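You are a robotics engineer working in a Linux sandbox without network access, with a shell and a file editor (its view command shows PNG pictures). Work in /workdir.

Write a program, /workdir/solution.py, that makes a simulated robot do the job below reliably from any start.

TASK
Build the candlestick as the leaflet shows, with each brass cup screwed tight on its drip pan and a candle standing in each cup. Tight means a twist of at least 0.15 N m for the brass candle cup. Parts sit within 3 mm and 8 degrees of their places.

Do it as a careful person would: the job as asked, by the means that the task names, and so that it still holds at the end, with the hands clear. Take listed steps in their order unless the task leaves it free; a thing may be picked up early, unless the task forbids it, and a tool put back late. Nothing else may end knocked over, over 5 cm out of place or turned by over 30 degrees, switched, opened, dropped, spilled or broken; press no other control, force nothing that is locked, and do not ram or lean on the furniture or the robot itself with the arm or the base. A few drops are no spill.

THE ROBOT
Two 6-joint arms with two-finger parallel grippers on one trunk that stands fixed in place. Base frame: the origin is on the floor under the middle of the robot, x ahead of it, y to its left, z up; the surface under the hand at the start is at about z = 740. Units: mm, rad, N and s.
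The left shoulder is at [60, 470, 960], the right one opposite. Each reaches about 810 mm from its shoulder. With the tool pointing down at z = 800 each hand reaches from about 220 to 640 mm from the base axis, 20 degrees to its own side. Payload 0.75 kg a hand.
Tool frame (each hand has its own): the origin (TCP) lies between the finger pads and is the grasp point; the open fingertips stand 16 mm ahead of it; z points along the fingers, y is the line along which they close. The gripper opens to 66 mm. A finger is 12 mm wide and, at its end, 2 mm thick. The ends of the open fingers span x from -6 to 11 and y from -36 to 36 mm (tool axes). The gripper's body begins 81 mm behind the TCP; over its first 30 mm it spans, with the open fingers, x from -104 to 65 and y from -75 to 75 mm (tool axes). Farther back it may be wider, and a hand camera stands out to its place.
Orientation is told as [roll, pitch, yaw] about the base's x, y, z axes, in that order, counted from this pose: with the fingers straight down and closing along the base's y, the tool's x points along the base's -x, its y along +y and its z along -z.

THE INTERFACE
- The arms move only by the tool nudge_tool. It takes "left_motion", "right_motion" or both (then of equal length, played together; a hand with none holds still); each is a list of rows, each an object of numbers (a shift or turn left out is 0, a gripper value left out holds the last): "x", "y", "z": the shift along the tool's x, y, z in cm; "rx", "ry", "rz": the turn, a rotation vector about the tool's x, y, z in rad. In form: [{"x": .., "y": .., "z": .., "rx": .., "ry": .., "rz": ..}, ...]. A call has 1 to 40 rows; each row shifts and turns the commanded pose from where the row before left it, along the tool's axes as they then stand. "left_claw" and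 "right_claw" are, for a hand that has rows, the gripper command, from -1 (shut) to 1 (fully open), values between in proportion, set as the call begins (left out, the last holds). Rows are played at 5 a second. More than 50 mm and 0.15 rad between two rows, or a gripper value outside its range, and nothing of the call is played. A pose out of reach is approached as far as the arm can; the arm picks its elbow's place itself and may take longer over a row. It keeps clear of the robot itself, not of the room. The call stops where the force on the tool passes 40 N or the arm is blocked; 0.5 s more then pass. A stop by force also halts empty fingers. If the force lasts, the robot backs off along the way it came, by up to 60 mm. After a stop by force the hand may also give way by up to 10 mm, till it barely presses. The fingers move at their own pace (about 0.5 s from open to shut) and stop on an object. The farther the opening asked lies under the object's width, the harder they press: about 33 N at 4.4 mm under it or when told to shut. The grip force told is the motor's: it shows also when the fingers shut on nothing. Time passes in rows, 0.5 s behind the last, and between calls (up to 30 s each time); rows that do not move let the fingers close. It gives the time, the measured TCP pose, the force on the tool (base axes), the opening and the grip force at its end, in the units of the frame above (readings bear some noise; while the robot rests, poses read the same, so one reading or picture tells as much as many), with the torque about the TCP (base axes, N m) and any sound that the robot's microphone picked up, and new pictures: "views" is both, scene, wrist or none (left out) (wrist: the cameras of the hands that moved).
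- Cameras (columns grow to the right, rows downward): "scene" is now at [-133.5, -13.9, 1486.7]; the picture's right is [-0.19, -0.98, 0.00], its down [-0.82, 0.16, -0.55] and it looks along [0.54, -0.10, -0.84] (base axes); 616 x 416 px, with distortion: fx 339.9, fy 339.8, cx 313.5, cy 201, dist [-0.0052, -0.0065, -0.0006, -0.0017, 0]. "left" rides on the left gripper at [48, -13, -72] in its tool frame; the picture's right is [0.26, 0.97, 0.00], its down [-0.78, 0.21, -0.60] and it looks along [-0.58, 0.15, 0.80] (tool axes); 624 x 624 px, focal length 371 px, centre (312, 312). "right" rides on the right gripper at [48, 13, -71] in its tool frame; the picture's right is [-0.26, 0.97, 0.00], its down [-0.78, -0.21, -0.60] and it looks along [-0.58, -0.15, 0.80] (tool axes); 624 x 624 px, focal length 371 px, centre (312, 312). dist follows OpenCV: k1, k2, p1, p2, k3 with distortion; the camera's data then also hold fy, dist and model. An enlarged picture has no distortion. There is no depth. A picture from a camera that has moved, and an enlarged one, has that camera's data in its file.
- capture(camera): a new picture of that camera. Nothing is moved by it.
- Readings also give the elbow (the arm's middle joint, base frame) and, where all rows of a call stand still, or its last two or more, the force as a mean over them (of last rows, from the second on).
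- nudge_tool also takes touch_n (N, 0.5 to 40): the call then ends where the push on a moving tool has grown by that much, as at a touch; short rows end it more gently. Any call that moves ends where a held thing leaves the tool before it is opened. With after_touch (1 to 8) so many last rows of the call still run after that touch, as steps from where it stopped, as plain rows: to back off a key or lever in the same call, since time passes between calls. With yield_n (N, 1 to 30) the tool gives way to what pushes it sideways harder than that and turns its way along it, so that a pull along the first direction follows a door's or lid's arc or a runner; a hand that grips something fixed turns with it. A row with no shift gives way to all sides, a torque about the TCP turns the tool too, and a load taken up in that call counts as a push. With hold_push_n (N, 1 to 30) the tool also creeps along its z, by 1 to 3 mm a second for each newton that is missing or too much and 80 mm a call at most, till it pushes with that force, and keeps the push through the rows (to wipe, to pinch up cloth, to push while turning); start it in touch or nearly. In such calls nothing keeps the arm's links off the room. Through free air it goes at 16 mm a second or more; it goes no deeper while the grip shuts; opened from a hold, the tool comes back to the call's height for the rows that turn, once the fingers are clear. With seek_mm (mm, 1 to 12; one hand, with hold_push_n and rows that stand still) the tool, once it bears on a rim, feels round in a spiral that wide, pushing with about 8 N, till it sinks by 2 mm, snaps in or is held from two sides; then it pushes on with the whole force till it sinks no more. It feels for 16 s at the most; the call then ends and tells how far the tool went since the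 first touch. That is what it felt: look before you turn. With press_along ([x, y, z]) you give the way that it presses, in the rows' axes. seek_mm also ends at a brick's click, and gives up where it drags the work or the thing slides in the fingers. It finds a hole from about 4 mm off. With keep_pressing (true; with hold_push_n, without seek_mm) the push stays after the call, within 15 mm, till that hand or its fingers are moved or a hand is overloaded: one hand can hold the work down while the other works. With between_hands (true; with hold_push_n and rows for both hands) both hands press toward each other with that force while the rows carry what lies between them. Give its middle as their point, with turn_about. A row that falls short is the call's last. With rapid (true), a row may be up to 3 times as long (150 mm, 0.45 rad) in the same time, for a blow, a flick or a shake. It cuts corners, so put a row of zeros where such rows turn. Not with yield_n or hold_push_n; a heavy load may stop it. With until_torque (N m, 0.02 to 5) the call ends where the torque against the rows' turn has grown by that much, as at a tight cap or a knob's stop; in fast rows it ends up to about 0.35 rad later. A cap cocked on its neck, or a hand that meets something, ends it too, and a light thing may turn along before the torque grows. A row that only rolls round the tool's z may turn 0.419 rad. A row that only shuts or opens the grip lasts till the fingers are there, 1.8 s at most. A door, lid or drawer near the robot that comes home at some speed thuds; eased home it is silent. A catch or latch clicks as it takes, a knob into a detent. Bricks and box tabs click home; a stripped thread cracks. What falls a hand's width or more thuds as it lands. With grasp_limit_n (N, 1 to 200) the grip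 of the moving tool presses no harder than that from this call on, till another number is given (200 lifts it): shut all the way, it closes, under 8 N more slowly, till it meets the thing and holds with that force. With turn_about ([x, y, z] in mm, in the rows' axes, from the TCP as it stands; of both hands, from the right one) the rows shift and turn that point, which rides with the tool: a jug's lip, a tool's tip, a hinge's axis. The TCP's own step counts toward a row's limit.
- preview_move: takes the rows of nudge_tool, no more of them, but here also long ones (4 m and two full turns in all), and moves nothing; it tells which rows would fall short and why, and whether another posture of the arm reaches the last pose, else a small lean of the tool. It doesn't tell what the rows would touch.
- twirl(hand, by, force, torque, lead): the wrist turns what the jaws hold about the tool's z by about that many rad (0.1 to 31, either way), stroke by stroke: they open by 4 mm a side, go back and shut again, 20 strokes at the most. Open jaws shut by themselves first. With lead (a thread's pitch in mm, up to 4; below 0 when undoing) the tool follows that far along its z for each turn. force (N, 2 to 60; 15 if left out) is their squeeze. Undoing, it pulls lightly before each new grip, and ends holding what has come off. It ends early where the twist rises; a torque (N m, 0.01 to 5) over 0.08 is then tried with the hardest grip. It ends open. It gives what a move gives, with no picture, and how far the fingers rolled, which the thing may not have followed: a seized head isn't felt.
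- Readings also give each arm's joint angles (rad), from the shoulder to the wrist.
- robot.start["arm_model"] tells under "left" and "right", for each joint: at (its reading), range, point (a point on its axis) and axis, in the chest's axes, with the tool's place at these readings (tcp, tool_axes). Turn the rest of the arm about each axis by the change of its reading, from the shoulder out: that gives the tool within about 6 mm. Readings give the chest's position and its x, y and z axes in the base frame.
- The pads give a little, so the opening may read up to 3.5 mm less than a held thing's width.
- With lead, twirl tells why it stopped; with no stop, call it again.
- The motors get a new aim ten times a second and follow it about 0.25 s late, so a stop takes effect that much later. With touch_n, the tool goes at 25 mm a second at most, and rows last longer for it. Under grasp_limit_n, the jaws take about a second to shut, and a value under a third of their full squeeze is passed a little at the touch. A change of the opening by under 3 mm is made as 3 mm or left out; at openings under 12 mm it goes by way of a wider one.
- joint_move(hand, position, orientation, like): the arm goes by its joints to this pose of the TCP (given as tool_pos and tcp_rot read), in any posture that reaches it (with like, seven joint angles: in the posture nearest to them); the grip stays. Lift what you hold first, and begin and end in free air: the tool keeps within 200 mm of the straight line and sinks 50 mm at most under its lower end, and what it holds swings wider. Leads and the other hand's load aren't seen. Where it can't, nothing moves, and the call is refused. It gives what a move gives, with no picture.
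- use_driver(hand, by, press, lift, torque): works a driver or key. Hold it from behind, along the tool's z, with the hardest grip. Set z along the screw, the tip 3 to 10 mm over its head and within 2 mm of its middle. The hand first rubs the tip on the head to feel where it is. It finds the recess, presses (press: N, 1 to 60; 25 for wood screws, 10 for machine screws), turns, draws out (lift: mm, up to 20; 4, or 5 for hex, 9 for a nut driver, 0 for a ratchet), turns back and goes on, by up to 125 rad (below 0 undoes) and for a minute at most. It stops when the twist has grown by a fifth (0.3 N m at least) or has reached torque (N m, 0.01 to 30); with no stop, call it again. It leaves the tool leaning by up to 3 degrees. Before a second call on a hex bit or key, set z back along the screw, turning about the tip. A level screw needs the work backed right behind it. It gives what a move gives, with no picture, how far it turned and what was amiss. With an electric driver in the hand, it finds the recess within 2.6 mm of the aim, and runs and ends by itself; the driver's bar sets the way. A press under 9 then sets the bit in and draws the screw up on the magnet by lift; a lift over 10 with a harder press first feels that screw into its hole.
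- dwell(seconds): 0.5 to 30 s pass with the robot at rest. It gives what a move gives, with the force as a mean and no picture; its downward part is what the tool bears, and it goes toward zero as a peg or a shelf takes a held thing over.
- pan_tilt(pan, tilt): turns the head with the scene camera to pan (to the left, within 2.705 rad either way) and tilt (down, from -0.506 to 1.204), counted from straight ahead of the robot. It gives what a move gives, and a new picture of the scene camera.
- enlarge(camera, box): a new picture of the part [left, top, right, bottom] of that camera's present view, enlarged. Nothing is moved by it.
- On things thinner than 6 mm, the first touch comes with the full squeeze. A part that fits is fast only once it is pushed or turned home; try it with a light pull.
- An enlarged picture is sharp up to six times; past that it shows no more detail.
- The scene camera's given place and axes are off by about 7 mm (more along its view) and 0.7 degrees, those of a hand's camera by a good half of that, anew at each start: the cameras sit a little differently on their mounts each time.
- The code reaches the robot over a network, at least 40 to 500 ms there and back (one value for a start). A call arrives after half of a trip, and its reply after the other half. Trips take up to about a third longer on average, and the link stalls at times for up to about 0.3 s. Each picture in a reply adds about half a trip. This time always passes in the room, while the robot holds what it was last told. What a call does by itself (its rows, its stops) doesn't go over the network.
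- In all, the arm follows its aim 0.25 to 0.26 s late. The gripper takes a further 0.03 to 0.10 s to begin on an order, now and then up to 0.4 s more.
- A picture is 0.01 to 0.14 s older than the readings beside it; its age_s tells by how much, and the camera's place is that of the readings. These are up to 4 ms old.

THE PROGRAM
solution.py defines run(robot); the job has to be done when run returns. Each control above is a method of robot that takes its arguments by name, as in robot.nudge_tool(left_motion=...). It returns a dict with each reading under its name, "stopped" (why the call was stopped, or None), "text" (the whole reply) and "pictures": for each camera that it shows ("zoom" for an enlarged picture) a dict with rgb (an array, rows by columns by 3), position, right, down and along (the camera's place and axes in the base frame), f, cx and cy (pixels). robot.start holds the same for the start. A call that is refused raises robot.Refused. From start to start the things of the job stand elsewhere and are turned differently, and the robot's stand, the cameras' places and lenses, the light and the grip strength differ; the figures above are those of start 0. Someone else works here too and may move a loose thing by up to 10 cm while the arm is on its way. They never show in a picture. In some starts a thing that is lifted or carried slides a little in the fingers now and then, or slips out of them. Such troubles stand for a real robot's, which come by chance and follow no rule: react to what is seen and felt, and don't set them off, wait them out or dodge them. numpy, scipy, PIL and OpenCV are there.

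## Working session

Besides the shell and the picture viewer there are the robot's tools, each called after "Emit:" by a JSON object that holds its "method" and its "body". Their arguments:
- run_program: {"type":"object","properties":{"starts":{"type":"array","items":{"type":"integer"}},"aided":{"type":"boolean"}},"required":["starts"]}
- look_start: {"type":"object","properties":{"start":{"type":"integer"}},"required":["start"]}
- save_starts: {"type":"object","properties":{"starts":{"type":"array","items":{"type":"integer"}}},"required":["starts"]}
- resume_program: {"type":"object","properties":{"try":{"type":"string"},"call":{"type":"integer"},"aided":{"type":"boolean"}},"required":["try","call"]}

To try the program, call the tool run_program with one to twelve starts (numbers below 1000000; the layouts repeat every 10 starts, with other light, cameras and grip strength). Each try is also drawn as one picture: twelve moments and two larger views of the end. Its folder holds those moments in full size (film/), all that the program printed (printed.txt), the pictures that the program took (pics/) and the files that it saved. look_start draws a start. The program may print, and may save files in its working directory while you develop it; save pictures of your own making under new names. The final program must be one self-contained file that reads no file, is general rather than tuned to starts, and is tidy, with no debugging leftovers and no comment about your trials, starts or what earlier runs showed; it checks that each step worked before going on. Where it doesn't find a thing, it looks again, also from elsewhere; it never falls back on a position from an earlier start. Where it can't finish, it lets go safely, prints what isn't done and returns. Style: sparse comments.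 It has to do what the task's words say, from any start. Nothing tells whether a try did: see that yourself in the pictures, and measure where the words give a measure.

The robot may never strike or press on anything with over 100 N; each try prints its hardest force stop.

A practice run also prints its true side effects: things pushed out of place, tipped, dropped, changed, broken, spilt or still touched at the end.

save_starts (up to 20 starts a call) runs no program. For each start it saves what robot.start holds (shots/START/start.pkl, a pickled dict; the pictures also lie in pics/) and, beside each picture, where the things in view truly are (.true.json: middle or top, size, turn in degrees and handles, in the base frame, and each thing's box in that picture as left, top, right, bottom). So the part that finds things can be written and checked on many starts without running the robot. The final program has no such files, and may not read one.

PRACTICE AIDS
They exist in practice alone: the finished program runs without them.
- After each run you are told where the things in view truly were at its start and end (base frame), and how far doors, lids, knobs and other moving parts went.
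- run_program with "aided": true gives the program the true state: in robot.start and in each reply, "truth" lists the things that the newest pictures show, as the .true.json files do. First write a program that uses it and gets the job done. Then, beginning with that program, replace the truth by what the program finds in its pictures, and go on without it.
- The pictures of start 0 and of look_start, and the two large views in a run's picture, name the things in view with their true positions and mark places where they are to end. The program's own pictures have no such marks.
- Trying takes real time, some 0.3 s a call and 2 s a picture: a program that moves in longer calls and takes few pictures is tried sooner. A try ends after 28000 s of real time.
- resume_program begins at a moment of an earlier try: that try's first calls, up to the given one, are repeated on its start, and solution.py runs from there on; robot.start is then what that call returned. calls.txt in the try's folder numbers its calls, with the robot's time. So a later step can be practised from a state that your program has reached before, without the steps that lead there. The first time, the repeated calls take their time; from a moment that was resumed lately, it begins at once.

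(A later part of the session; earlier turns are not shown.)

```bash
cd /workdir/dev; cat a_core.py b_arm.py c_shapes.py
```

```text
"""Builds the candlestick: foot, ball, long arm, spacer, short arm, pans, cups, candles."""
import cv2
import numpy as np
from scipy.interpolate import CubicSpline
from scipy.spatial import cKDTree
from scipy.spatial.transform import Rotation

TABLE = 740.0
UP = np.array([0.0, 0.0, 1.0])
HANDS = ("left", "right")


# ---------------------------------------------------------------- geometry

def rot_x(a):
    c, s = np.cos(a), np.sin(a)
    return np.array([[1, 0, 0], [0, c, -s], [0, s, c]])


def rot_y(a):
    c, s = np.cos(a), np.sin(a)
    return np.array([[c, 0, s], [0, 1, 0], [-s, 0, c]])


def rot_z(a):
    c, s = np.cos(a), np.sin(a)
    return np.array([[c, -s, 0], [s, c, 0], [0, 0, 1]])


def rot_exp(w):
    return cv2.Rodrigues(np.asarray(w, float))[0]


def rot_log(R):
    return Rotation.from_matrix(R).as_rotvec()


def frame(p=(0, 0, 0), R=None):
    T = np.eye(4)
    T[:3, 3] = p
    if R is not None:
        T[:3, :3] = R
    return T


def inv(T):
    return frame(-T[:3, :3].T @ T[:3, 3], T[:3, :3].T)


def apply(T, X):
    return np.asarray(X, float) @ T[:3, :3].T + T[:3, 3]


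def twist(v):
    return frame(v[:3], rot_exp(v[3:]))


def untwist(T):
    return np.r_[T[:3, 3], rot_log(T[:3, :3])]


def shifted(T, d):
    return frame(T[:3, 3] + d, T[:3, :3])


def blend(A, B, s):
    w = rot_log(A[:3, :3].T @ B[:3, :3])
    return frame(A[:3, 3] + s * (B[:3, 3] - A[:3, 3]), A[:3, :3] @ rot_exp(s * w))


def norm(v):
    return float(np.linalg.norm(v))


def unit(v):
    return np.asarray(v, float) / max(norm(v), 1e-9)


def wrap(a, period=2 * np.pi):
    return (a + period / 2) % period - period / 2


def heading(v):
    return float(np.arctan2(v[1], v[0]))


def flat(az):
    return np.array([np.cos(az), np.sin(az), 0.0])


# ---------------------------------------------------------------- kinematics

SHOULDER = {"left": np.array([60.0, 470.0, 960.0]), "right": np.array([60.0, -470.0, 960.0])}
UPPER, FORE, WRIST = 305.9, 300.0, 200.0
ELBOW_OFFSET = 0.1974
DOWNWARD = np.diag([-1.0, 1.0, -1.0])
FLANGE = rot_y(np.pi / 2)
LOWEST = np.array([-2.6, -2.9, 0.22, -2.5, 0.22, -2.9])
HIGHEST = np.array([2.6, -0.18, 2.75, 2.5, 2.1, 2.9])


def turns(axis, angles):
    """Rotation matrices about one coordinate axis, for an array of angles."""
    i, j = (axis + 1) % 3, (axis + 2) % 3
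    R = np.zeros(np.shape(angles) + (3, 3))
    R[..., axis, axis] = 1
    R[..., i, i] = R[..., j, j] = np.cos(angles)
    R[..., j, i] = np.sin(angles)
    R[..., i, j] = -R[..., j, i]
    return R


def frames(p, R):
    T = np.zeros(np.broadcast_shapes(np.shape(p)[:-1], np.shape(R)[:-2]) + (4, 4))
    T[..., :3, :3], T[..., :3, 3], T[..., 3, 3] = R, p, 1
    return T


def links(hand, q):
    """Elbow, wrist centre and tool frame for joint angles (swing, upper arm, elbow, roll, pitch, roll)."""
    swing = turns(2, q[..., 0])
    elbow = SHOULDER[hand] + UPPER * (swing @ turns(1, q[..., 1]))[..., 0]
    fore = swing @ turns(1, q[..., 1] + q[..., 2])
    wrist = elbow + FORE * fore[..., 0]
    R = fore @ turns(0, q[..., 3]) @ turns(1, q[..., 4]) @ turns(0, q[..., 5]) @ FLANGE
    return elbow, wrist, frames(wrist + WRIST * R[..., 2], R)


def forward(hand, q):
    return links(hand, q)[2]


def backward(hand, T):
    """Joint angles for tool frames; out of reach the elbow comes out straight."""
    w = T[..., :3, 3] - WRIST * T[..., :3, 2] - SHOULDER[hand]
    far = np.linalg.norm(w, axis=-1)
    d = np.clip(far, 50, UPPER + FORE - 1e-3)
    swing = np.arctan2(w[..., 1], w[..., 0])
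    upper = -np.arcsin(w[..., 2] / far) - np.arccos((UPPER ** 2 + d ** 2 - FORE ** 2) / (2 * UPPER * d))
    bend = np.arccos((d ** 2 - UPPER ** 2 - FORE ** 2) / (2 * UPPER * FORE))
    M = turns(1, -upper - bend) @ turns(2, -swing) @ T[..., :3, :3] @ FLANGE.T
    return np.stack([swing, upper, bend, np.arctan2(M[..., 1, 0], -M[..., 2, 0]),
                     np.arccos(np.clip(M[..., 0, 0], -1, 1)), np.arctan2(M[..., 0, 1], M[..., 0, 2])], -1)


def leeway(q):
    """Distance to the nearest joint limit; below zero the posture is not used."""
    return np.minimum(q - LOWEST, HIGHEST - q).min(-1)


def read_pose(reply, hand):
    return frame(reply[hand + "_tool_pos"], Rotation.from_euler("xyz", reply[hand + "_tcp_rot"]).as_matrix() @ DOWNWARD)

# ---------------------------------------------------------------- shapes of the parts

IRON, BRASS, WAX, STEEL, BLACK, LINE = range(6)


def ring(r, z, n=32, x=0.0, phase=0.0):
    a = phase + np.arange(n) * 2 * np.pi / n
    return np.stack([x + r * np.cos(a), r * np.sin(a), np.full(n, float(z))], 1)


def square(side, z):
    return ring(side / np.sqrt(2), z, 4, phase=np.pi / 4)


def lathe(profile, n=32, x=0.0):
    return np.vstack([ring(r, z, n, x) for r, z in profile])


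def balls(centres, r):
    return np.c_[centres, np.full(len(centres), float(r))]


def column(r, low, high, x=0.0):
    return balls([(x, 0, z) for z in np.linspace(low, high, int((high - low) / r) + 2)], r)


class Shape:
    """Convex pieces (points, stuff) and inner outlines (points, piece, side they show on, near or far half, pixels per mm needed)."""

    def __init__(self, pieces, loops=()):
        self.V = np.vstack([p[0] for p in list(pieces) + list(loops)])
        ends = np.cumsum([0] + [len(p[0]) for p in list(pieces) + list(loops)])
        spans = list(zip(ends[:-1], ends[1:]))
        self.pieces = [(a, b, p[1]) for (a, b), p in zip(spans, pieces)]
        self.loops = [(a, b) + tuple(p[1:]) for (a, b), p in zip(spans[len(pieces):], loops)]
        self.middle = (self.V.min(0) + self.V.max(0)) / 2
        self.radius = float(np.linalg.norm(self.V - self.middle, axis=1).max())
        self.stuff = pieces[0][1]


class Kind:
    """A kind of part: its shape, spheres that cover it, its turn symmetry (0: round) and where the fingers take it.

    grip is (height on the axis, how far ahead of the TCP that point lies, width, turns of the closing line in degrees).
    """

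    def __init__(self, name, shape, spheres, symmetry, grip, count=1, side=None):
        self.name, self.shape, self.spheres, self.symmetry = name, shape, np.vstack(spheres), symmetry
        self.grip, self.count, self.side = grip, count, side
        self.height = float(shape.V[:, 2].max())


def stud(top, length, x=0.0):
    return lathe([(2.89, top - length), (2.89, top - 1.0), (2.09, top)], 12, x), STEEL


def arm_kind(name, low, high, reach, seat, top, path, grip):
    """The origin is under the hub; the path is the middle line of one strap."""
    pieces = [(lathe([(10.5, 0), (12.9, 2.36), (12.9, high - low - 1.6), (11.3, high - low)], 24), IRON)]
    path = np.array(path) - [0, low]
    k = np.r_[0, np.cumsum(np.linalg.norm(np.diff(path, axis=0), axis=1) ** 0.5)]
    line = CubicSpline(k, path, bc_type="natural")(np.linspace(0, k[-1], 13))
    along = np.gradient(line, axis=0, edge_order=2)
    across = along[:, ::-1] * [-1, 1] / np.linalg.norm(along, axis=1)[:, None]
    seat, top = seat - low, top - low
    spheres = [column(13.5, 7, high - low - 7)]
    for s in (1, -1):
        cuts = [[[s * q[0], y, q[1]] for q in (p + 2.24 * n, p - 2.24 * n) for y in (-7.8, 7.8)] for p, n in zip(line, across)]
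        pieces += [(np.array(a + b), IRON) for a, b in zip(cuts, cuts[1:])]
        pieces += [(lathe([(7.8, seat - 7.1), (11.9, seat - 3.1), (11.9, seat)], 24, s * reach), IRON), stud(top, top - seat, s * reach)]
        spheres += [balls(np.c_[s * line[1:, 0], np.zeros(12), line[1:, 1]], 8.5),
                    [(s * reach, 0, seat - 5, 12), (s * reach, 0, top - 5, 5)]]
    kind = Kind(name, Shape(pieces, [(square(10.84, high - low), 0, 1, 0, 0)]), spheres, 2, grip, side=8.0)
    kind.reach, kind.seat, kind.hub, kind.stud = reach, seat, high - low, top - seat
    return kind


ROUND = range(0, 360, 15)
POST_TOP, POST_SQUARE, POST_BASE = 157.4, 138.0, 22.0
FOOT = Kind("foot", Shape([(lathe([(63.2, 0), (62.7, 6.9), (45, 14.0), (25, 19.9), (12, POST_BASE)], 48), IRON),
                           (np.vstack([square(9.63, POST_BASE), square(9.63, POST_SQUARE), square(5.62, 143.1)]), IRON),
                           stud(POST_TOP, 14.3)]),
            [balls(ring(50, -2, 20), 14.5), balls(ring(28, -2, 8), 22), [(0, 0, 0, 24)], column(7, 26, 151)],
            4, (70, 0, 9.6, range(0, 360, 90)))
BALL = Kind("ball", Shape([(lathe([(14.3, 0), (17.1, 5), (19.3, 10), (20.2, 15), (20.8, 20), (20.2, 25), (19.6, 30),
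                                   (16.3, 37.4), (7.7, 40)]), IRON)], [(square(10.8, 40), 0, 1, 0, 0)]),
            [[(0, 0, 20, 22)]], 4, (20, 10, 41, ROUND), side=20.6)
SPACER = Kind("spacer", Shape([(lathe(zip((11, 12.5, 13.1, 13.3, 13.5, 13.3, 13.1, 12.5, 11), np.linspace(0, 34, 9)), 8), BRASS)],
                              [(square(10.85, 34), 0, 1, 0, 0)]),
              [column(14, 8, 26)], 4, (18, 6, 25, np.arange(22.5, 360, 45)), side=12.4)
LONG = arm_kind("long arm", 30.04, 46.6, 117.9, 44.55, 57.4, [(10, 38.6), (25, 36), (45, 21.6), (65, 7.5), (85, 2.7), (105.3, 9),
                                                              (114.7, 22), (118, 39)], (8.5, 9, 25.8, (0, 180)))
SHORT = arm_kind("short arm", 22.04, 54.6, 81.9, 34.7, 47.2, [(10, 30.9), (20, 28.2), (34, 15), (47, 5.1), (60, 1.9), (75.7, 9),
                                                              (80.4, 19), (82.2, 30)], (24, 8, 25.8, ROUND))
PAN = Kind("pan", Shape([(lathe([(14, 0), (25, 1.6), (26, 10.87)]), IRON)],
                        [(ring(24.45, 10.87), 0, 1, 0, 2), (ring(26, 10.87), 0, 1, 1, 2), (ring(24, 4.7), 0, 1, -1, 0),
                         (ring(3.7, 3, 12), 0, 1, 0, 0)]),
           [balls(ring(18, 5, 10), 9), [(0, 0, 2, 9)]], 0, (8, 11.5, 52, ROUND), 5)
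CUP = Kind("cup", Shape([(lathe([(10.3, 0), (10.3, 6.9)], 24), BRASS), (lathe([(10.3, 6.9), (13.1, 11.9), (13.3, 34.4)], 24), BRASS)],
                        [(ring(12, 34.4, 24), 1, 1, 0, 0)]),
           [column(14, 9, 26)], 0, (24, 6.5, 26.5, ROUND), 5, side=13.3)
CANDLE = Kind("candle", Shape([(lathe([(9, 0), (10.4, 4), (10.4, 71.9), (4.1, 78.9)], 24), WAX)], [(ring(10.4, 71.9, 24), 0, 1, 1, 0)]),
              [column(11, 8, 72), [(0, 0, 82, 4)]], 0, (58, 2, 20.8, ROUND), 5, side=10.4)
KINDS = (FOOT, BALL, LONG, SPACER, SHORT, PAN, CUP, CANDLE)


def section(z, back, front, inner, outer):
    return [[x, y, z] for x in (back, front) for y in (inner, outer)]


def jaws(width, *sections):
    return Shape([(np.array(sum(piece, [])) * [1, s, 1] + [0, s * width / 2, 0], BLACK) for s in (1, -1) for piece in sections])


def blades(width):
    return jaws(width, (section(16, -5, 5, -0.05, 1.5), [[-23.7, 4.9, -38], [14.8, 4.9, -38], [16.3, 23.5, -38], [-23.7, 23.5, -38]]))


def roots(width):
    return jaws(width, (section(-36, -23, 15, 4.5, 24), section(-40, -24.5, 18, 4.5, 27), section(-47, -26.5, 21, 4.5, 30),
                        section(-54, -29, 21, 5, 31), section(-60, -31, 17, 5, 32)),
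                (section(-60, -31, 17, 5, 32), section(-78, -31, 15, 5, 32)))
```

```bash
cd /workdir/dev; cat d_edges.py f_belief.py
```

```text
# ---------------------------------------------------------------- pictures and edge fitting

class View:
    """A picture as brightness and yellowness, with the lens and the camera's frame."""

    def __init__(self, rgb, f, cx, cy, T):
        self.rgb, self.f, self.c, self.T = rgb, f, np.array([cx, cy]), T
        self.h, self.w = rgb.shape[:2]
        self._layers = None

    @classmethod
    def of(cls, pic):
        T = frame(pic["position"], np.stack([pic["right"], pic["down"], pic["along"]], 1))
        T[:3, :3] = Rotation.from_matrix(T[:3, :3]).as_matrix()
        return cls(np.ascontiguousarray(pic["rgb"][..., :3]), pic["f"], pic["cx"] - 0.5, pic["cy"] - 0.5, T)

    @classmethod
    def stitched(cls, pics, f):
        tiles = [cls.of(pic) for pic in pics]
        low = np.min([-v.c / v.f for v in tiles], 0)
        size = ((np.max([([v.w, v.h] - v.c) / v.f for v in tiles], 0) - low) * f).astype(int)
        rgb = np.zeros((size[1], size[0], 3), np.uint8)
        for v in tiles:
            M = np.c_[np.eye(2) * f / v.f, -f * (low + v.c / v.f)]
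            cv2.warpAffine(v.rgb, M, tuple(size), rgb, cv2.INTER_LINEAR, cv2.BORDER_TRANSPARENT)
        return cls(rgb, f, *(-low * f), tiles[0].T)

    @property
    def layers(self):
        if self._layers is None:
            c = cv2.GaussianBlur(self.rgb.astype(np.float32), (0, 0), 0.7)
            self._layers = cv2.transform(c, np.float32([[0.33, 0.42, 0.25], [0.6, 0.4, -1.0]]))
        return self._layers

    def pixel(self, P):
        return self.c + self.f * P[..., :2] / np.maximum(P[..., 2:], 5.0)

    def project(self, X):
        return self.pixel(apply(inv(self.T), X))

    def ray(self, uv):
        d = (np.asarray(uv, float) - self.c) / self.f
        return np.concatenate([d, np.ones(d.shape[:-1] + (1,))], -1) @ self.T[:3, :3].T

    def on_plane(self, uv, z):
        d = self.ray(uv)
        return self.T[:3, 3] + d * (z - self.T[2, 3]) / d[..., 2:]

    def inside(self, uv, rim=3):
        return (uv[..., 0] > rim) & (uv[..., 0] < self.w - 1 - rim) & (uv[..., 1] > rim) & (uv[..., 1] < self.h - 1 - rim)

    def silhouette(self, bodies, scale=1.0, corner=(0, 0), size=None):
        mask = np.zeros(size or (round(self.h * scale), round(self.w * scale)), np.uint8)
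        for shape, T in bodies:
            P = apply(T, shape.V)
            uv = np.round(np.clip((self.pixel(P) + 0.5) * scale - 0.5 - corner, -9000, 9000) * 8).astype(np.int32)
            for a, b, stuff in shape.pieces:
                if P[a:b, 2].min() > 5 or stuff == BLACK:
                    cv2.fillConvexPoly(mask, cv2.convexHull(uv[a:b]), 1, cv2.LINE_8, 3)
        return mask

    def sample(self, uv, image=None):
        uv = np.asarray(uv, np.float32)
        image = self.layers if image is None else image
        out = cv2.remap(image, uv.reshape(len(uv), -1, 2), None, cv2.INTER_LINEAR, borderMode=cv2.BORDER_REPLICATE)
        return out.reshape(uv.shape[:-1] + image.shape[2:])


class Outline:
    """Points on the visible edges of bodies (shape, frame in the camera); the first `count` bodies give points."""

    def __init__(self, view, bodies, count, step=5.0, margin=2.0):
        polygons, halves = [], {}
        for k, (shape, T) in enumerate(bodies):
            P = apply(T, shape.V)
            uv = view.pixel(P)
            first = len(polygons)
            for a, b, stuff in shape.pieces:
                ok = P[a:b, 2].min() > 5 or stuff == BLACK
                hull = a + cv2.convexHull(uv[a:b].astype(np.float32), returnPoints=False)[:, 0]
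                polygons.append((k, hull, uv[hull], stuff, norm(P[a:b].mean(0)), -1, ok))
            eye = inv(T)[:3, 3]
            for a, b, piece, side, half, finest in shape.loops if k < count else ():
                middle = shape.V[a:b].mean(0)
                sight = eye - middle
                if side * sight[2] > 0.25 * norm(sight) and polygons[first + piece][6] and view.f > finest * norm(sight):
                    loop = np.arange(a, b)
                    if cv2.contourArea(uv[loop].astype(np.float32), True) < 0:
                        loop = loop[::-1]
                    halves[len(polygons)] = half * (shape.V[loop] - middle) @ sight >= 0
                    polygons.append((k, loop, uv[loop], LINE, 0.0, first + piece, True))
        self.label = np.full((view.h, view.w), -1, np.int16)
        for i in sorted(range(len(polygons)), key=lambda i: -polygons[i][4]):
            if polygons[i][5] < 0 and polygons[i][6]:
                corners = np.round(np.clip(polygons[i][2], -9000, 9000) * 8).astype(np.int32)
                cv2.fillConvexPoly(self.label, corners, i, cv2.LINE_8, 3)
        rows = []
        for i, (k, index, uv, stuff, _, host, ok) in enumerate(polygons):
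            if k >= count or not ok:
                continue
            side = np.roll(uv, -1, 0) - uv
            size = np.maximum(np.hypot(*side.T), 1e-6)
            arc = np.r_[0, np.cumsum(size)]
            s = np.arange(step / 2, min(arc[-1], 4000), step)
            j = np.searchsorted(arc, s) - 1
            if i in halves:
                s, j = s[halves[i][j]], j[halves[i][j]]
            mix = (s - arc[j]) / size[j]
            rows.append(np.c_[uv[j] + side[j] * mix[:, None], side[j, 1] / size[j], -side[j, 0] / size[j],
                              index[j], np.roll(index, -1)[j], mix, np.full((len(s), 4), (k, stuff, i, host))])
        rows = np.vstack(rows) if rows else np.zeros((0, 11))
        rows = rows[view.inside(rows[:, :2], margin + 3)]
        stuffs = np.array([p[3] for p in polygons] + [-1])
        owners = np.array([p[0] for p in polygons] + [-1])

        def label_at(offset):
            at = np.round(rows[:, :2] + offset * rows[:, 2:4]).astype(int)
            return self.label[at[:, 1], at[:, 0]]

        inner, outer, rim = label_at(-1.5), label_at(margin), label_at(0.9)
        body, stuff, piece, host = rows[:, 7:].T.astype(int)
        shown = (owners[inner] == body) & (stuffs[inner] == stuff) & (label_at(0) >= 0)
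        behind = np.array([p[4] for p in polygons] + [1e9])
        dark = np.isin(stuffs, (IRON, BLACK))
        clear = lambda j: (j < 0) | ((behind[j] > behind[piece]) & (stuffs[j] != stuff) & ~(dark[j] & dark[piece]))
        keep = np.where(host < 0, shown & clear(outer) & (clear(rim) | (rim == piece)), (inner == host) & (outer == host))
        if bodies[0][0].stuff == IRON and len(rows):
            light, yellow = view.sample(rows[:, :2] - 2 * rows[:, 2:4]).T
            keep &= yellow < 0.55 * (light + 10)
        rows = rows[keep]
        self.owner = owners
        self.uv, self.normal = rows[:, :2], rows[:, 2:4]
        self.a, self.b, self.mix = rows[:, 4].astype(int), rows[:, 5].astype(int), rows[:, 6:7]
        self.body, self.stuff = rows[:, 7].astype(int), rows[:, 8].astype(int)
        self.X = np.zeros((len(rows), 3))
        for k in range(count):
            m = self.body == k
            V = bodies[k][0].V
            self.X[m] = V[self.a[m]] * (1 - self.mix[m]) + V[self.b[m]] * self.mix[m]


def edge_strength(inner, outer, stuff):
    """How well the step from the inner to the outer colour suits an edge of that stuff."""
    level = 0.5 * (inner[..., 0] + outer[..., 0]) + 25
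    light = (outer[..., 0] - inner[..., 0]) / level
    yellow = (inner[..., 1] - outer[..., 1]) / level
    stuff = stuff.reshape((-1,) + (1,) * (light.ndim - 1))
    dark = np.hypot(np.maximum(light, -0.35 * light), 0.8 * np.minimum(yellow, 0))
    gold = np.hypot(np.maximum(yellow, 0), 0.35 * light)
    return np.where((stuff == BRASS) | (stuff == WAX), gold,
                    np.where((stuff == LINE) | (stuff == STEEL), np.hypot(light, 0.7 * yellow), dark))


def best_shift(view, line, reach):
    """The shift of the whole outline, in pixels, that puts it on edges, and how well it does."""
    pick = np.unique(np.linspace(0, len(line.uv) - 1, 140).astype(int))
    stride = max(1.5, reach / 20)
    grid = np.arange(-reach, reach + 0.1, stride)
    shifts = np.stack(np.meshgrid(grid, grid), -1).reshape(-1, 2)
    shifts = shifts[np.hypot(*shifts.T) <= reach]
    at = line.uv[pick, None] + shifts
    off = line.normal[pick, None] * max(1.5, 0.8 * stride)
    strength = edge_strength(view.sample(at - off), view.sample(at + off), line.stuff[pick])
    score = (strength / (strength + 0.15) * view.inside(at)).mean(0) * (1 - 0.12 * (shifts ** 2).sum(1) / reach ** 2)
    return shifts[np.argmax(score)], float(score.max())


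def find_edges(view, line, reach):
    """For each outline point: how far along its normal the edge lies, and a weight."""
    steps = np.arange(-int(reach) - 2, int(reach) + 3)
    at = line.uv[:, None] + line.normal[:, None] * steps[:, None]
    side = line.normal[:, None, ::-1] * [-1.3, 1.3]
    strip = (view.sample(at - side) + view.sample(at) + view.sample(at + side)) / 3
    strength = edge_strength(strip[:, :-2], strip[:, 2:], line.stuff)
    slope = np.linalg.norm((strip[:, 2:] - strip[:, :-2]) * np.float32([1, 0.7]), axis=2)
    peak = (slope[:, 1:-1] >= slope[:, :-2]) & (slope[:, 1:-1] >= slope[:, 2:])
    merit = strength[:, 1:-1] / (strength[:, 1:-1] + 0.25) * peak * np.exp(-0.5 * (steps[2:-2] / (0.7 * reach)) ** 2)
    j = merit.argmax(1) + 1
    i = np.arange(len(j))
    before, here, after = slope[i, j - 1], slope[i, j], slope[i, j + 1]
    offset = steps[j + 1] + np.clip(0.5 * (before - after) / np.minimum(before - 2 * here + after, -1e-6), -0.5, 0.5)
    weight = np.clip((strength[i, j] - 0.035) / 0.12, 0, 1) * peak[i, j - 1]
    return offset, weight


def edge_rows(view, line, frames):
    """Change of each point's normal offset with a small move (shift, turn) of its body in its own axes."""
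    J = np.zeros((len(line.uv), 6))
    for k, T in enumerate(frames):
        m = line.body == k
        P = apply(T, line.X[m])
        n = line.normal[m]
        g = view.f / P[:, 2:] * np.c_[n, -(n * P[:, :2]).sum(1) / P[:, 2]] @ T[:3, :3]
        J[m] = np.c_[g, np.cross(line.X[m], g)]
    return J


class Fit:
    """Frame T of a rigid group in the camera; H and v say what the edges alone tell about a small move from it."""

    def __init__(self, T, H, v, share, count):
        self.T, self.H, self.v, self.share, self.count = T, H, v, share, count


def fit_edges(view, group, T, prior, hiding=(), search=0.0, reaches=(7, 5, 3, 2.5, 2)):
    """Fits a group [(shape, frame in the group)] whose frame in the camera is near T; prior is a 6 x 6 information matrix."""
    start = T

    def outline(T):
        return Outline(view, [(s, T @ F) for s, F in group] + list(hiding), len(group), step)

    size = max(norm(apply(F, s.middle)) * 0.3 + s.radius for s, F in group) * view.f / max(T[2, 3], 40)
    step = float(np.clip(size / 18, 2.5, 7))
    grain = float(np.clip(0.35 * view.f / norm(T[:3, 3]), 1, 1.7)) if group[0][0].stuff != BLACK else 1.0
    for index, reach in enumerate(((None,) if search else ()) + tuple(reaches)):
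        line = outline(T)
        if len(line.uv) < 10:
            return Fit(start, np.zeros((6, 6)), np.zeros(6), 0.0, 0)
        for k, (_, F) in enumerate(group):
            line.X[line.body == k] = apply(F, line.X[line.body == k])
        line.body[:] = 0
        J = edge_rows(view, line, [T])
        if reach is None:
            offset = line.normal @ best_shift(view, line, search)[0]
            weight, reach = np.ones(len(offset)), 1e3
        else:
            reach *= grain
            offset, weight = find_edges(view, line, reach)
        moved, move = untwist(inv(start) @ T), np.zeros(6)
        noise = max(0.6, 0.3 * min(reach, 6)) * np.sqrt(max(1.0, len(offset) / 40))
        for scale in (1.0, 0.5, 0.35, 0.35):
            w = weight / (1 + ((offset - J @ move) / (scale * reach)) ** 2) ** 2 / noise ** 2
            H, v = (J.T * w) @ J, (J.T * w) @ offset
            move = np.linalg.solve(H + prior, v - prior @ moved)
        T = T @ twist(move)
    good = (np.abs(offset - J @ move) < grain) & (weight > 0.3)
    return Fit(T, H, v - H @ move, float(good.mean()), int(good.sum()))


def spread(*sigmas):
    return np.diag(1 / np.array(sigmas, float) ** 2)

# ---------------------------------------------------------------- one Kalman filter over hands, cameras and parts

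def adjoint(T):
    A = np.kron(np.eye(2), T[:3, :3])
    A[:3, 3:] = np.cross(T[:3, 3], T[:3, :3].T).T
    return A


def variances(*sigmas):
    return np.diag(np.square(sigmas))


class Belief:
    def __init__(self):
        self.P, self.nodes = np.zeros((0, 0)), []

    def add(self, node, size):
        self.nodes.append(node)
        self.P = np.pad(self.P, (0, size))
        return slice(len(self.P) - size, len(self.P))

    def between(self, viewer, node):
        """Frame of the node in the viewer's, its Jacobian and its covariance."""
        T = inv(viewer.T) @ node.T
        A = node.jacobian() - adjoint(inv(T)) @ viewer.jacobian()
        return T, A, A @ self.P @ A.T

    def fuse(self, viewer, node, fit, noise, gate=np.inf):
        T, A, S = self.between(viewer, node)
        gain = np.linalg.inv(np.eye(6) + fit.H @ (S + noise))
        pull = gain @ (fit.H @ untwist(inv(T) @ fit.T) + fit.v)
        if pull @ (S + noise) @ pull > gate:
            return False
        PA = self.P @ A.T
        for n in self.nodes:
            n.correct(PA[n.at] @ pull)
        self.P -= PA @ gain @ fit.H @ PA.T
        self.P = (self.P + self.P.T) / 2
        return True


class Node:
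    """A frame told in its parent's, or in the base frame."""

    def __init__(self, belief, parent, local, cov):
        self.belief, self.at = belief, belief.add(self, 6)
        self.put(parent, local, cov)

    def put(self, parent, local, cov):
        self.parent, self.local = parent, local
        self.belief.P[self.at] = self.belief.P[:, self.at] = 0
        self.loosen(cov)

    def loosen(self, cov):
        self.belief.P[self.at, self.at] += cov

    def forget(self, keep, cov):
        """Lets an error that wanders with the posture decay towards zero."""
        self.local = twist(keep * untwist(self.local))
        self.belief.P[self.at] *= keep
        self.belief.P[:, self.at] *= keep
        self.loosen((1 - keep ** 2) * cov)

    def correct(self, d):
        self.local = self.local @ twist(d)

    @property
    def T(self):
        return self.local if self.parent is None else self.parent.T @ self.local

    def jacobian(self):
        J = np.zeros((6, len(self.belief.P))) if self.parent is None else adjoint(inv(self.local)) @ self.parent.jacobian()
        J[:, self.at] += np.eye(6)
        return J


class Linkage:
    """An arm whose joints' zeros and whose shoulder lie a little off."""

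    def __init__(self, belief, hand):
        self.belief, self.hand, self.at = belief, hand, belief.add(self, 9)
        self.q, self.bias = np.zeros(6), np.zeros(9)
        belief.P[self.at, self.at] = variances(0.02, 0.006, 0.008, 0.05, 0.03, 0.05, 4, 4, 3)

    def correct(self, d):
        self.bias = self.bias + d

    def pose(self, q):
        T = forward(self.hand, q + self.bias[:6])
        T[..., :3, 3] += self.bias[6:]
        return T

    def solve(self, T):
        return backward(self.hand, frames(T[..., :3, 3] - self.bias[6:], T[..., :3, :3])) - self.bias[:6]

    @property
    def T(self):
        return self.pose(self.q)

    def jacobian(self):
        J, T = np.zeros((6, len(self.belief.P))), self.T
        D = inv(T) @ self.pose(self.q + 1e-6 * np.eye(6))
        J[:, self.at] = np.c_[np.c_[D[:, :3, 3], D[:, 2, 1], D[:, 0, 2], D[:, 1, 0]].T / 1e-6, np.r_[T[:3, :3].T, np.zeros((3, 3))]]
        return J


class Part(Node):
    """A part: on the table (no parent), in a hand, or on the candlestick."""

    def __init__(self, belief, kind):
        super().__init__(belief, None, np.eye(4), np.zeros((6, 6)))
        self.kind, self.known, self.mounted, self.turn_known = kind, False, False, False

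    def lay(self, T, shift, turn):
        self.put(None, T, in_own_axes(T, (shift, shift, 0.15, 0.003, 0.003, turn if self.kind.symmetry or rest_of(T) == LYING else 0.003)))
        self.known, self.mounted = True, False

    @property
    def spheres(self):
        return spheres_at(self.kind, self.T)

    @property
    def middle(self):
        return apply(self.T, self.kind.shape.middle)


def model_noise(view, shape, T):
    """What a fit may be off by, because the shape is known only so well."""
    sight = T[:3, :3].T @ apply(T, shape.middle)
    error = 0.1 + 0.3 * norm(sight) / view.f
    depth = np.r_[sight * error / shape.radius, 0, 0, 0]
    return variances(*[error] * 3, *[1.5 * error / shape.radius] * 3) + np.outer(depth, depth)
```

```bash
cd /workdir/dev; cat g_hand.py h_plan.py i_eyes.py
```

```text
# ---------------------------------------------------------------- moving a hand

class Trouble(Exception):
    """A step did not go as planned."""


SLACK = variances(0.3, 0.3, 0.3, 0.0012, 0.0012, 0.0012)


class Hand:
    """Plays joint paths as rows, with the joints' friction fed forward."""

    def __init__(self, robot, belief, name):
        self.robot, self.name, self.held = robot, name, None
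        self.linkage = Linkage(belief, name)
        self.flange = Node(belief, self.linkage, frame((2.7, 0, 0)), variances(1.5, 1.5, 1.5, 0.005, 0.005, 0.005))
        self.tool = Node(belief, self.flange, np.eye(4), SLACK)
        self.command = read_pose(robot.start, name)
        mount = inv(self.command @ self.flange.local) @ View.of(robot.start["pictures"][name]).T
        self.camera = Node(belief, self.tool, mount, variances(5, 5, 7, 0.006, 0.006, 0.006))
        self.side, self.trim, self.opening = np.zeros(6, int), np.zeros((2, 6)), 66.0
        self.read(robot.start)

    def read(self, reply):
        self.reply, self.width = reply, reply[self.name + "_gripper_width"]
        q = backward(self.name, read_pose(reply, self.name))
        self.tool.forget(np.exp(-norm(q - self.q) / 0.6), SLACK)
        self.linkage.q = q

    @property
    def q(self):
        return self.linkage.q

    @property
    def T(self):
        return self.tool.T

    def pose(self, q):
        return self.linkage.pose(q) @ self.flange.local @ self.tool.local

    def solve(self, T):
        return self.linkage.solve(T @ inv(self.flange.local @ self.tool.local))

    def lead(self, q, side):
        """How far the command has to lead each joint while it goes up (side 1) or down (side 0)."""
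        reach = UPPER * np.cos(q[1]) + FORE * np.cos(q[1] + q[2])
        leads = np.array([[-2.3, -3 - 0.085 * reach, -13.5, -2.5, -4, -3], [2.3, 1.5, 1.5, 2.5, 1, 3]]) / 1000
        return (leads + self.trim)[side, np.arange(6)]

    def timed(self, path, pace):
        """The joint path cut into rows, eased at both ends."""
        path = np.vstack([self.q] + list(path))
        dense = np.vstack([np.linspace(a, b, int(np.abs(b - a).max() / 0.05) + 2) for a, b in zip(path, path[1:])])
        T = forward(self.name, dense)
        turn = np.linalg.norm(np.diff(T[:, :3, :3], axis=0), axis=(1, 2)) / np.sqrt(2)
        effort = np.maximum(np.linalg.norm(np.diff(T[:, :3, 3], axis=0), axis=1) / 42, turn / 0.135)
        total = np.r_[0, np.cumsum(np.maximum(effort, np.abs(np.diff(dense, axis=0)).max(1) / 0.17) + 1e-9)] / pace
        steps = np.ones(int(total[-1] + 0.8) + 1)
        steps[0] *= 0.6
        steps[-1] *= 0.3
        at = np.cumsum(steps) * total[-1] / steps.sum()
        return np.stack([np.interp(at, total, dense[:, j]) for j in range(6)], 1)

    def rows_to(self, T):
        move = untwist(inv(self.command) @ T)
        count, rows, start = int(max(norm(move[:3]) / 49, norm(move[3:]) / 0.148)) + 1, [], self.command
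        for k in range(1, count + 1):
            following = blend(start, T, k / count)
            d = untwist(inv(self.command) @ following) * [0.1, 0.1, 0.1, 1, 1, 1]
            rows.append(dict(zip(("x", "y", "z", "rx", "ry", "rz"), map(float, d))))
            self.command = following
        return rows

    def play(self, rows, opening=None, look=False, **options):
        self.opening = self.opening if opening is None else float(np.clip(opening, 0, 66))
        for first in range(0, len(rows), 40):
            views = {"views": "wrist"} if look and first + 40 >= len(rows) else {}
            self.read(self.robot.nudge_tool(**{self.name + "_motion": rows[first:first + 40],
                                               self.name + "_claw": self.opening / 33 - 1}, **views, **options))
            if self.reply["stopped"]:
                self.command = read_pose(self.reply, self.name)
                break
        return self.reply["stopped"]

    def follow(self, path, pace=1.0, opening=None, look=False, free=True):
        """Goes through the joint path; in free air, what is missed at its end trims the leads."""
        u, last, moved, rows = backward(self.name, self.command), self.q, np.zeros(6, bool), []
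        for q in self.timed(path, pace):
            going = np.abs(q - last) > 4e-4
            self.side, last = np.where(going, q > last, self.side), np.where(going, q, last)
            moved |= going
            rows += self.rows_to(forward(self.name, np.where(moved, q + self.lead(q, self.side), u)))
        stopped = self.play(rows + [{"z": 0.0}] * (2 if look else 1), opening, look)
        miss = q - self.q
        if stopped:
            raise Trouble("the %s hand was stopped: %s" % (self.name, stopped))
        if free:
            self.trim[self.side, np.arange(6)] += moved * np.clip(miss - 0.5 * np.clip(miss, -0.002, 0.002), -0.03, 0.03)

    def line(self, A, B):
        """Joint path of a straight move of the tool."""
        count = int(max(norm(B[:3, 3] - A[:3, 3]) / 12, norm(rot_log(A[:3, :3].T @ B[:3, :3])) / 0.08)) + 1
        return self.solve(np.array([blend(A, B, k / count) for k in range(1, count + 1)]))

    def go(self, T, pace=0.5, **options):
        path = self.line(self.T, T)
        if leeway(path).min() < -0.12:
            raise Trouble("a move is beyond the %s hand's reach" % self.name)
        self.follow(path, pace, **options)

    def grip(self, opening, look=False):
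        self.play([{"z": 0.0}] * 3, opening, look)
        return self.width

    def centre(self, point, target, within=0.3):
        """Brings a point of the tool over the target with the joints that stick least."""
        for _ in range(5):
            miss = (target - apply(self.T, point))[:2]
            if norm(miss) < within:
                break
            J = ((self.pose(self.q + 1e-5 * np.eye(6)) - self.T) @ np.r_[point, 1])[:, :2].T / 1e-5
            J = J * [0.3, 0, 0, 1, 1, 0]
            step = J.T @ np.linalg.solve(J @ J.T + 100 * np.eye(2), miss) * [0.3, 0, 0, 1, 1, 0]
            self.follow([self.q + np.clip(step, -0.02, 0.02)])
        return norm((target - apply(self.T, point))[:2])

    def resync(self):
        """Makes the commanded pose known again, in free air."""
        q = self.q + self.lead(self.q, self.side)
        T = forward(self.name, q)
        self.read(self.robot.joint_move(hand=self.name, position=T[:3, 3].tolist(), like=list(self.reply[self.name + "_joint angles"]),
                                        orientation=Rotation.from_matrix(T[:3, :3] @ DOWNWARD).as_euler("xyz").tolist()))
        self.command = T

# ---------------------------------------------------------------- room around the gripper

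# Boxes in the tool frame: x from, x to, half width (for the fingers: beyond their inner face), z from, z to.
FINGERS = np.array([(-8.5, 7, 5.5, 6, 16), (-12.5, 9.5, 10.5, -6, 6), (-18, 13, 17, -22, -6), (-24, 17, 25, -40, -22),
                    (-31, 21, 32, -80, -40)])
BODY = np.array([(-33, 30, 76, -106, -78), (-108, -30, 28, -140, -95), (26, 64, 30, -100, -64), (-42, 42, 42, -245, -100)])
PLATFORM_FRONT, PLATFORM_TOP = 160.0, 845.0
NOTHING = np.zeros((0, 4))


def box_gap(G, boxes, spheres):
    """For each tool frame, the least distance between the boxes and the spheres."""
    low, high = G[:, :3, 3].min(0) - (260, 260, 90), G[:, :3, 3].max(0) + (260, 260, 300)
    spheres = spheres[((spheres[:, :3] > low) & (spheres[:, :3] < high)).all(1)].astype(np.float32)
    if not len(spheres):
        return np.full(len(G), 99.0)
    G = G.astype(np.float32)
    x, y, z = (G[:, :3, :3].transpose(0, 2, 1) @ (spheres[:, :3].T - G[:, :3, 3:])).transpose(1, 0, 2)
    y, least = np.abs(y), np.float32(1e6)
    for x0, x1, half, z0, z1 in boxes.astype(np.float32):
        least = np.minimum(least, (x - np.clip(x, x0, x1)) ** 2 + np.maximum(y - half, 0) ** 2 + (z - np.clip(z, z0, z1)) ** 2)
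    return (np.sqrt(least) - spheres[:, 3]).min(1).astype(float)


def room(hand, q, opening, spheres, between=NOTHING, load=NOTHING):
    """Least clearance at each posture; `between` may lie between the fingers, `load` rides in the tool frame."""
    G = hand.pose(q)
    boxes = np.vstack([FINGERS + (0, 0, opening / 2, 0, 0), BODY])
    corners = np.array([(x, s * b[2], z, 1) for b in boxes[2:] for x in b[:2] for s in (1, -1) for z in b[3:]])
    X = G[:, :3] @ corners.T
    gaps = [box_gap(G, boxes, spheres), box_gap(G, BODY, between), 1.5 * (X[:, 2].min(1) - TABLE),
            np.maximum(X[:, 0] - PLATFORM_FRONT, X[:, 2] - PLATFORM_TOP).min(1)]
    elbow, wrist, _ = links(hand.name, q + hand.linkage.bias[:6])
    tall = np.vstack([spheres, between])
    tall = tall[tall[:, 2] + tall[:, 3] > min(wrist[:, 2].min(), elbow[:, 2].min()) - 80]
    if len(tall):
        along, offset = (elbow - wrist)[:, None] / FORE, tall[:, :3] - wrist[:, None]
        offset = offset - along * np.clip((offset * along).sum(2, keepdims=True), 0, FORE)
        gaps.append((np.linalg.norm(offset, axis=2) - tall[:, 3] - 45).min(1))
    if len(load):
        for_each = [np.c_[apply(T, load[:, :3]), load[:, 3]] for T in G]
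        gaps.append([min(gap(L, spheres[np.abs(spheres[:, :3] - L[0, :3]).max(1) < 190]), (L[:, 2] - L[:, 3]).min() - TABLE + 8) for L in for_each])
    return np.min(gaps, 0)


def raised(hand, T, level):
    """The tool frame lifted to that height, and drawn in where the arm is too short."""
    T = shifted(T, UP * max(level - T[2, 3], 0))
    w = T[:3, 3] - WRIST * T[:3, 2] - SHOULDER[hand.name]
    excess = norm(w[:2]) - np.sqrt(max(592 ** 2 - w[2] ** 2, 1e4))
    return shifted(T, -max(excess, 0) * unit(w * (1, 1, 0))) if T[2, 3] <= level + 1 else T


def route(hand, goal, opening, spheres, load=NOTHING):
    """The lowest joint path to the goal that keeps clear of the spheres."""
    start, end, best = hand.T, hand.solve(goal), (-1e9, None)
    for level in (0, 835, 865, 900, 940, 990, 1050, 1110):
        if 0 < level < min(start[2, 3], goal[2, 3]) + 5:
            continue
        up = hand.line(start, raised(hand, start, level)) if level else [hand.q]
        down = hand.line(goal, raised(hand, goal, level))[::-1] if level else [end]
        path = np.vstack([hand.q, up, np.linspace(up[-1], down[0], int(np.abs(up[-1] - down[0]).max() / 0.035) + 2), down, end])
        X = hand.pose(path)[:, :3, 3]
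        gaps = room(hand, path, opening, spheres, load=load)
        needed = np.minimum.reduce([np.full(len(X), 20.0), gaps[0] - 2 + 0.25 * np.linalg.norm(X - X[0], axis=1),
                                    gaps[-1] - 2 + 0.25 * np.linalg.norm(X - X[-1], axis=1)])
        spare = min((gaps - needed).min(), 200 * (leeway(path).min() - min(leeway(path[[0, -1]]).min(), 0) + 0.06))
        if spare >= 0:
            return path
        best = max(best, (spare, path), key=lambda b: b[0])
    if best[0] < -9:
        raise Trouble("no free way for the %s hand" % hand.name)
    return best[1]


class Ground:
    """Where the table is bare, and spheres over whatever else stands on it, from the scene camera's view."""
    STEP = 14.0

    def __init__(self, view, colours, bodies):
        covered = view.silhouette(bodies)
        bare = cv2.morphologyEx(colours.bare.astype(np.uint8), cv2.MORPH_OPEN, np.ones((3, 3), np.uint8))
        _, labels, sizes, _ = cv2.connectedComponentsWithStats(bare, connectivity=4)
        self.top = np.zeros_like(bare)
        cv2.fillConvexPoly(self.top, cv2.convexHull(cv2.findNonZero(np.uint8(labels == 1 + sizes[1:, 4].argmax()))), 1)
        bright = colours.light > 1.24
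        near = cv2.dilate(covered, np.ones((7, 7), np.uint8)) | cv2.dilate(covered, np.ones((19, 19), np.uint8)) & ~(colours.coloured | bright)
        inner = cv2.erode(self.top, np.ones((13, 13), np.uint8)) > 0
        clutter = (near == 0) & (bare == 0) & (inner | bright | colours.coloured & (colours.light > 0.6))
        clutter = cv2.morphologyEx(np.uint8(clutter), cv2.MORPH_OPEN, np.ones((5, 5), np.uint8))
        self.clutter = cv2.morphologyEx(clutter, cv2.MORPH_CLOSE, np.ones((9, 9), np.uint8))
        self.bright = cv2.morphologyEx(np.uint8(bright & (clutter > 0)), cv2.MORPH_CLOSE, np.ones((45, 45), np.uint8))
        self.view = View(self.top[..., None], view.f, *view.c, view.T)
        self.cells = np.stack(np.meshgrid(*[np.arange(a, b, self.STEP) for a, b in BENCH.T], [TABLE], indexing="ij"), -1)[:, :, 0]
        self.refresh(view.T)

    def marked(self, mask, X):
        uv = np.clip(np.round(self.view.project(X)).astype(int), 0, (self.view.w - 1, self.view.h - 1))
        return mask[uv[..., 1], uv[..., 0]] > 0

    def refresh(self, camera):
        self.view.T = camera
        above = self.cells[:, :, None] + UP * np.array([2, 8, 14, 21, 28, 35])[:, None]
        height = 7 * np.cumprod(self.marked(self.clutter, above), 2).sum(2)
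        tall = self.marked(self.bright, above).all(2) & (self.cells[..., 0] > 640) & self.marked(self.top, self.cells - (25, 0, 0))
        fronts = (tall & (np.cumsum(tall, 0) == 1))[:, ::2]
        low = self.cells[height > 0] + UP * (height[height > 0, None] - 7)
        high = [self.cells[:, ::2][fronts] + (26, 0, z) for z in range(20, 330, 36)]
        self.spheres = np.vstack([balls(low, 7), balls(np.vstack(high), 30)])

    def carries(self, X, radius):
        rim = X[..., None, :] * (1, 1, 0) + ring(radius, TABLE, 12)
        return (self.marked(self.top, rim) & on_bench(rim)).all(-1)


# ---------------------------------------------------------------- grasps

class Grasps:
    """Tool frames in the part's own frame; grasps of one family differ only by a turn that leaves the part the same."""

    def __init__(self, kind, rest=UPRIGHT):
        height, ahead, self.width, lines = kind.grip
        leans, heights = (0, 10, 20, 28, 36, 44, 50, 56), (height,)
        if kind is FOOT:
            leans, heights = (20, 28, 36, 44, 50), (60, 75, 90)
        if rest == LYING:
            leans, ahead = (44, 50, 56, 62, 75, 90, 105, 120), max(ahead, 19.8 - kind.side)
        self.opening = min(self.width + 17, 66) if kind is not FOOT else 36
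        table = np.array([(yaw, s * lean, z) for z in heights for lean in leans for s in ((1, -1) if lean else (1,)) for yaw in lines], float)
        R = turns(2, np.radians(table[:, 0])) @ turns(1, np.radians(table[:, 1])) @ DOWNWARD
        G = frames(UP * table[:, 2:] - ahead * R[..., 2], R)
        clear = box_gap(G, BODY, kind.spheres) > 5
        self.G, self.table = G[clear], table[clear]

    def families(self, symmetry):
        keys = np.c_[self.table[:, 0] % (360 / symmetry) if symmetry else 0 * self.table[:, 0], self.table[:, 1:]]
        return np.unique(keys, axis=0, return_inverse=True)[1].ravel()


def rate(hand, G, opening, spheres, hover, between=NOTHING, wanted=True, most_tilt=1.1):
    """Cost of working at each tool frame, coming from `hover` away; infinite where it can't be done."""
    cost = np.full(len(G), np.inf)
    tilt = np.arccos(np.clip(-G[:, 2, 2], -1, 1))
    index = np.flatnonzero(wanted & (tilt < most_tilt) & (np.abs(G[:, 2, 1]) < 0.2))
    G, tilt = G[index], tilt[index]
    q, above = hand.solve(G), hand.solve(frames(G[:, :3, 3] + np.broadcast_to(hover, (len(cost), 3))[index], G[:, :3, :3]))
    spare = np.minimum(leeway(q), leeway(above))
    ok = (spare > 0) & (np.abs(q - above).max(1) < 0.8)
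    if ok.any():
        gaps = room(hand, np.vstack([q[ok], above[ok]]), opening, spheres, between).reshape(2, -1).min(0)
        glance = np.arccos(np.clip(0.58 * G[ok, 2, 0] - 0.8 * G[ok, 2, 2], -1, 1))
        cost[index[ok]] = np.where(gaps > 2.5, (tilt[ok] / 0.7) ** 2 + 2 * np.maximum(glance - 0.65, 0) ** 2 + 0.04 / (spare[ok] + 0.03)
                                   + (9 / np.maximum(gaps, 2.5)) ** 1.5, np.inf)
    return cost


def best_pair(first, second, families):
    total = first[:, None] + np.where(families[:, None] == families, second, np.inf)
    i, j = np.unravel_index(total.argmin(), total.shape)
    return total[i, j], i, j

# ---------------------------------------------------------------- keeping track of the parts

class Eyes:
    """Holds the belief about the parts and feeds it from the cameras."""

    def __init__(self, robot):
        self.robot, self.belief = robot, Belief()
        self.hands = [Hand(robot, self.belief, name) for name in HANDS]
        self.parts = [Part(self.belief, kind) for kind in KINDS for _ in range(kind.count)]
        self.foot = self.parts[0]
        self.scene = self.ground = None

    def of_kind(self, kind):
        return [p for p in self.parts if p.kind is kind]

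    def obstacles(self, *but):
        return np.vstack([self.ground.spheres] + [p.spheres for p in self.parts if p.known and p not in but])

    def bodies(self, viewer, *but):
        camera = inv(viewer.T)
        bodies = [(p.kind.shape, camera @ p.T) for p in self.parts if p.known and p not in but]
        for hand in self.hands:
            if viewer is hand.camera:
                bodies += [(blades(hand.width), camera @ hand.T), (roots(hand.width), camera @ hand.T)]
        return [(shape, T) for shape, T in bodies if shape.stuff == BLACK or apply(T, shape.middle)[2] > 10]

    def overview(self):
        """The whole work area, stitched from enlarged pictures of the scene camera."""
        if self.scene is None:
            self.wide = View.of(self.robot.pan_tilt(pan=0.0, tilt=0.88)["pictures"]["scene"])
            self.scene = Node(self.belief, None, self.wide.T, variances(8, 8, 14, 0.014, 0.014, 0.014))
        wide, pics = self.wide, []
        for near, far in ((BENCH[0, 0] - 15, 470), (440, BENCH[1, 0] + 50)):
            uv = wide.project([(x, y, TABLE) for x in (near, far) for y in BENCH[:, 1]])
            low, high = np.maximum(uv.min(0), 0), np.minimum(uv.max(0), (wide.w, wide.h))
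            edges = np.linspace(low[0], high[0], 4)
            for left, right in zip(edges, edges[1:]):
                box = [max(int(left) - 3, 0), int(low[1]), min(int(right) + 3, wide.w), int(high[1])]
                pics.append(self.robot.enlarge(camera="scene", box=box)["pictures"]["zoom"])
        view = View.stitched(pics, 1100)
        view.T = self.scene.T
        return view

    def picture(self, hand):
        pic = hand.reply.get("pictures", {}).pop(hand.name, None) or self.robot.capture(camera=hand.name)["pictures"][hand.name]
        view = View.of(pic)
        view.T = hand.camera.T
        return view

    def adopt(self, view, viewer, rests=None, region=BENCH, colours=None):
        """Looks in the picture for the parts whose place is not known."""
        lost = [p for p in self.parts if not p.known]
        wanted = {p.kind: (sum(o.kind is p.kind for o in lost), rests or (LYING if p.kind is CUP else UPRIGHT,)) for p in lost}
        fingers = [b for b in self.bodies(viewer) if b[0].stuff == BLACK]
        found = detect(view, wanted, [(p.kind, p.T) for p in self.parts if p.known], fingers, region, colours) if lost else []
        for sighting in found:
            part = next(p for p in self.of_kind(sighting.kind) if not p.known)
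            part.lay(sighting.T, 40, 0.3)
            part.turn_known = False
            self.belief.fuse(viewer, part, sighting.fit, model_noise(view, part.kind.shape, sighting.fit.T))
        view.T = viewer.T

    def blur(self, view, shape, T, S):
        """How far off in pixels the outline may be, as a whole and at its ends."""
        sight = T[:3, :3].T @ apply(T, shape.middle)
        J = (np.eye(3) - np.outer(unit(sight), unit(sight))) @ np.c_[np.eye(3), np.cross(np.eye(3), shape.middle).T]
        ends = shape.radius * np.sqrt(np.trace(S[3:, 3:]) + unit(sight) @ S[:3, :3] @ unit(sight) / norm(sight) ** 2)
        return np.sqrt(np.linalg.eigvalsh(J @ S @ J.T)[-1]) * view.f / norm(sight), ends * view.f / norm(sight)

    def measure(self, view, viewer, part, doubt=None, least=0.5):
        """Fits the part where it is expected, give or take `doubt`; tells the fit, and believes a good one."""
        shape = part.kind.shape
        T, _, S = self.belief.between(viewer, part)
        hiding = overlapping(view, shape, T, self.bodies(viewer, part))
        noise, extra = model_noise(view, shape, T), np.zeros((6, 6)) if doubt is None else doubt
        starts = [T]
        if part.kind.symmetry == 4 and not part.turn_known and part.parent is None and view.f > 1.6 * norm(T[:3, 3]):
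            starts, extra = [T @ frame(R=rot_z(a)) for a in (0, 0.26, -0.26, 0.52, -0.52, 0.78)], extra + variances(0, 0, 0, 0, 0, 0.2)
        whole, ends = self.blur(view, shape, T, S + extra)
        reach = float(np.clip(3 + ends, 4, 9))
        fits = [fit_edges(view, [(shape, np.eye(4))], start, np.linalg.inv(S + extra + noise), hiding,
                          min(3 * whole, 70) if whole > 1.7 else 0, (reach, 0.7 * reach, 3, 2)) for start in starts]
        fit = max(fits, key=lambda f: f.share)
        fit.believed = False
        if fit.share >= least and fit.count >= 18:
            part.loosen(extra)
            fit.believed = self.belief.fuse(viewer, part, fit, noise, 40)
            part.turn_known |= len(starts) > 1 and fit.believed
        view.T = viewer.T
        return fit

    def in_view(self, view, farthest):
        camera, seen = inv(view.T), []
        for p in self.parts:
            P = apply(camera, p.middle)
            if p.known and P[2] > 20 and norm(P) < farthest + p.kind.shape.radius:
                if view.inside(view.pixel(P), -0.5 * p.kind.shape.radius * view.f / P[2]):
                    seen.append((norm(P) - p.kind.shape.radius, p))
        return [p for _, p in sorted(seen, key=lambda s: s[0])]

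    def orient(self, view, viewer):
        """Puts the camera right by all loose parts at once, while its own place is too vague for single fits."""
        parts = [p for p in self.in_view(view, 520) if p.parent is None]
        if not parts:
            return
        anchor = min(parts, key=lambda p: norm(view.project(p.middle) - view.c))
        T, _, S = self.belief.between(viewer, anchor)
        whole, _ = self.blur(view, anchor.kind.shape, T, S)
        if whole > 7 and len(parts) > 2:
            group = [(p.kind.shape, inv(anchor.T) @ p.T) for p in parts]
            fingers = [b for b in self.bodies(viewer) if b[0].stuff == BLACK]
            fit = max((fit_edges(view, group, frame(R=rot_z(roll)) @ T, np.linalg.inv(S + variances(2, 2, 2, 0.01, 0.01, 0.01)), fingers,
                                 min(3 * whole, 75), (14, 10, 7, 5, 4, 3)) for roll in (0, -0.05, 0.05)), key=lambda f: f.count)
            if fit.share > 0.25:
                self.belief.fuse(viewer, anchor, fit, variances(2, 2, 2, 0.008, 0.008, 0.008))
                view.T = viewer.T

    def look(self, hand, *sought):
        """Updates what the hand's camera sees; true if all the sought parts are found."""
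        view = self.picture(hand)
        self.orient(view, hand.camera)
        others = [p for p in self.in_view(view, 380) if p not in sought and p is not hand.held][:7]
        fits = {p: self.measure(view, hand.camera, p, least=0.5 if p in sought else 0.6) for p in list(sought) + others}
        for part in sought:
            for shift, turn in ((2, 0.06), (6, 0.2)):
                if not fits[part].believed or fits[part].share < 0.7:
                    lean = turn if part.parent else 0.003
                    doubt = in_own_axes(part.local, (shift, shift, shift if part.parent else 0.2, lean, lean, turn))
                    again = self.measure(view, hand.camera, part, doubt, max(0.55, fits[part].share + 0.1))
                    fits[part] = again if again.believed else fits[part]
        self.view, self.fits = view, fits
        return all(fits[p].believed for p in sought)

    def check_fingers(self, hand, view):
        """Finds where the camera sits on the hand from the fingers' outline."""
        T = inv(hand.camera.local)
        fit = max((fit_edges(view, [(blades(hand.width), np.eye(4))], shifted(T, (0, 0, dz)), spread(8, 8, 8, 0.005, 0.005, 0.005),
                             [(roots(hand.width), shifted(T, (0, 0, dz)))], 40, (16, 10, 6, 4, 3, 2)) for dz in (-10, -3, 4, 11)),
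                  key=lambda f: f.share)
        good = fit.share > 0.75 and self.belief.fuse(hand.camera, hand.tool, fit, variances(0.2, 0.2, 0.3, 0.002, 0.002, 0.002))
        view.T = hand.camera.T
        return good
```

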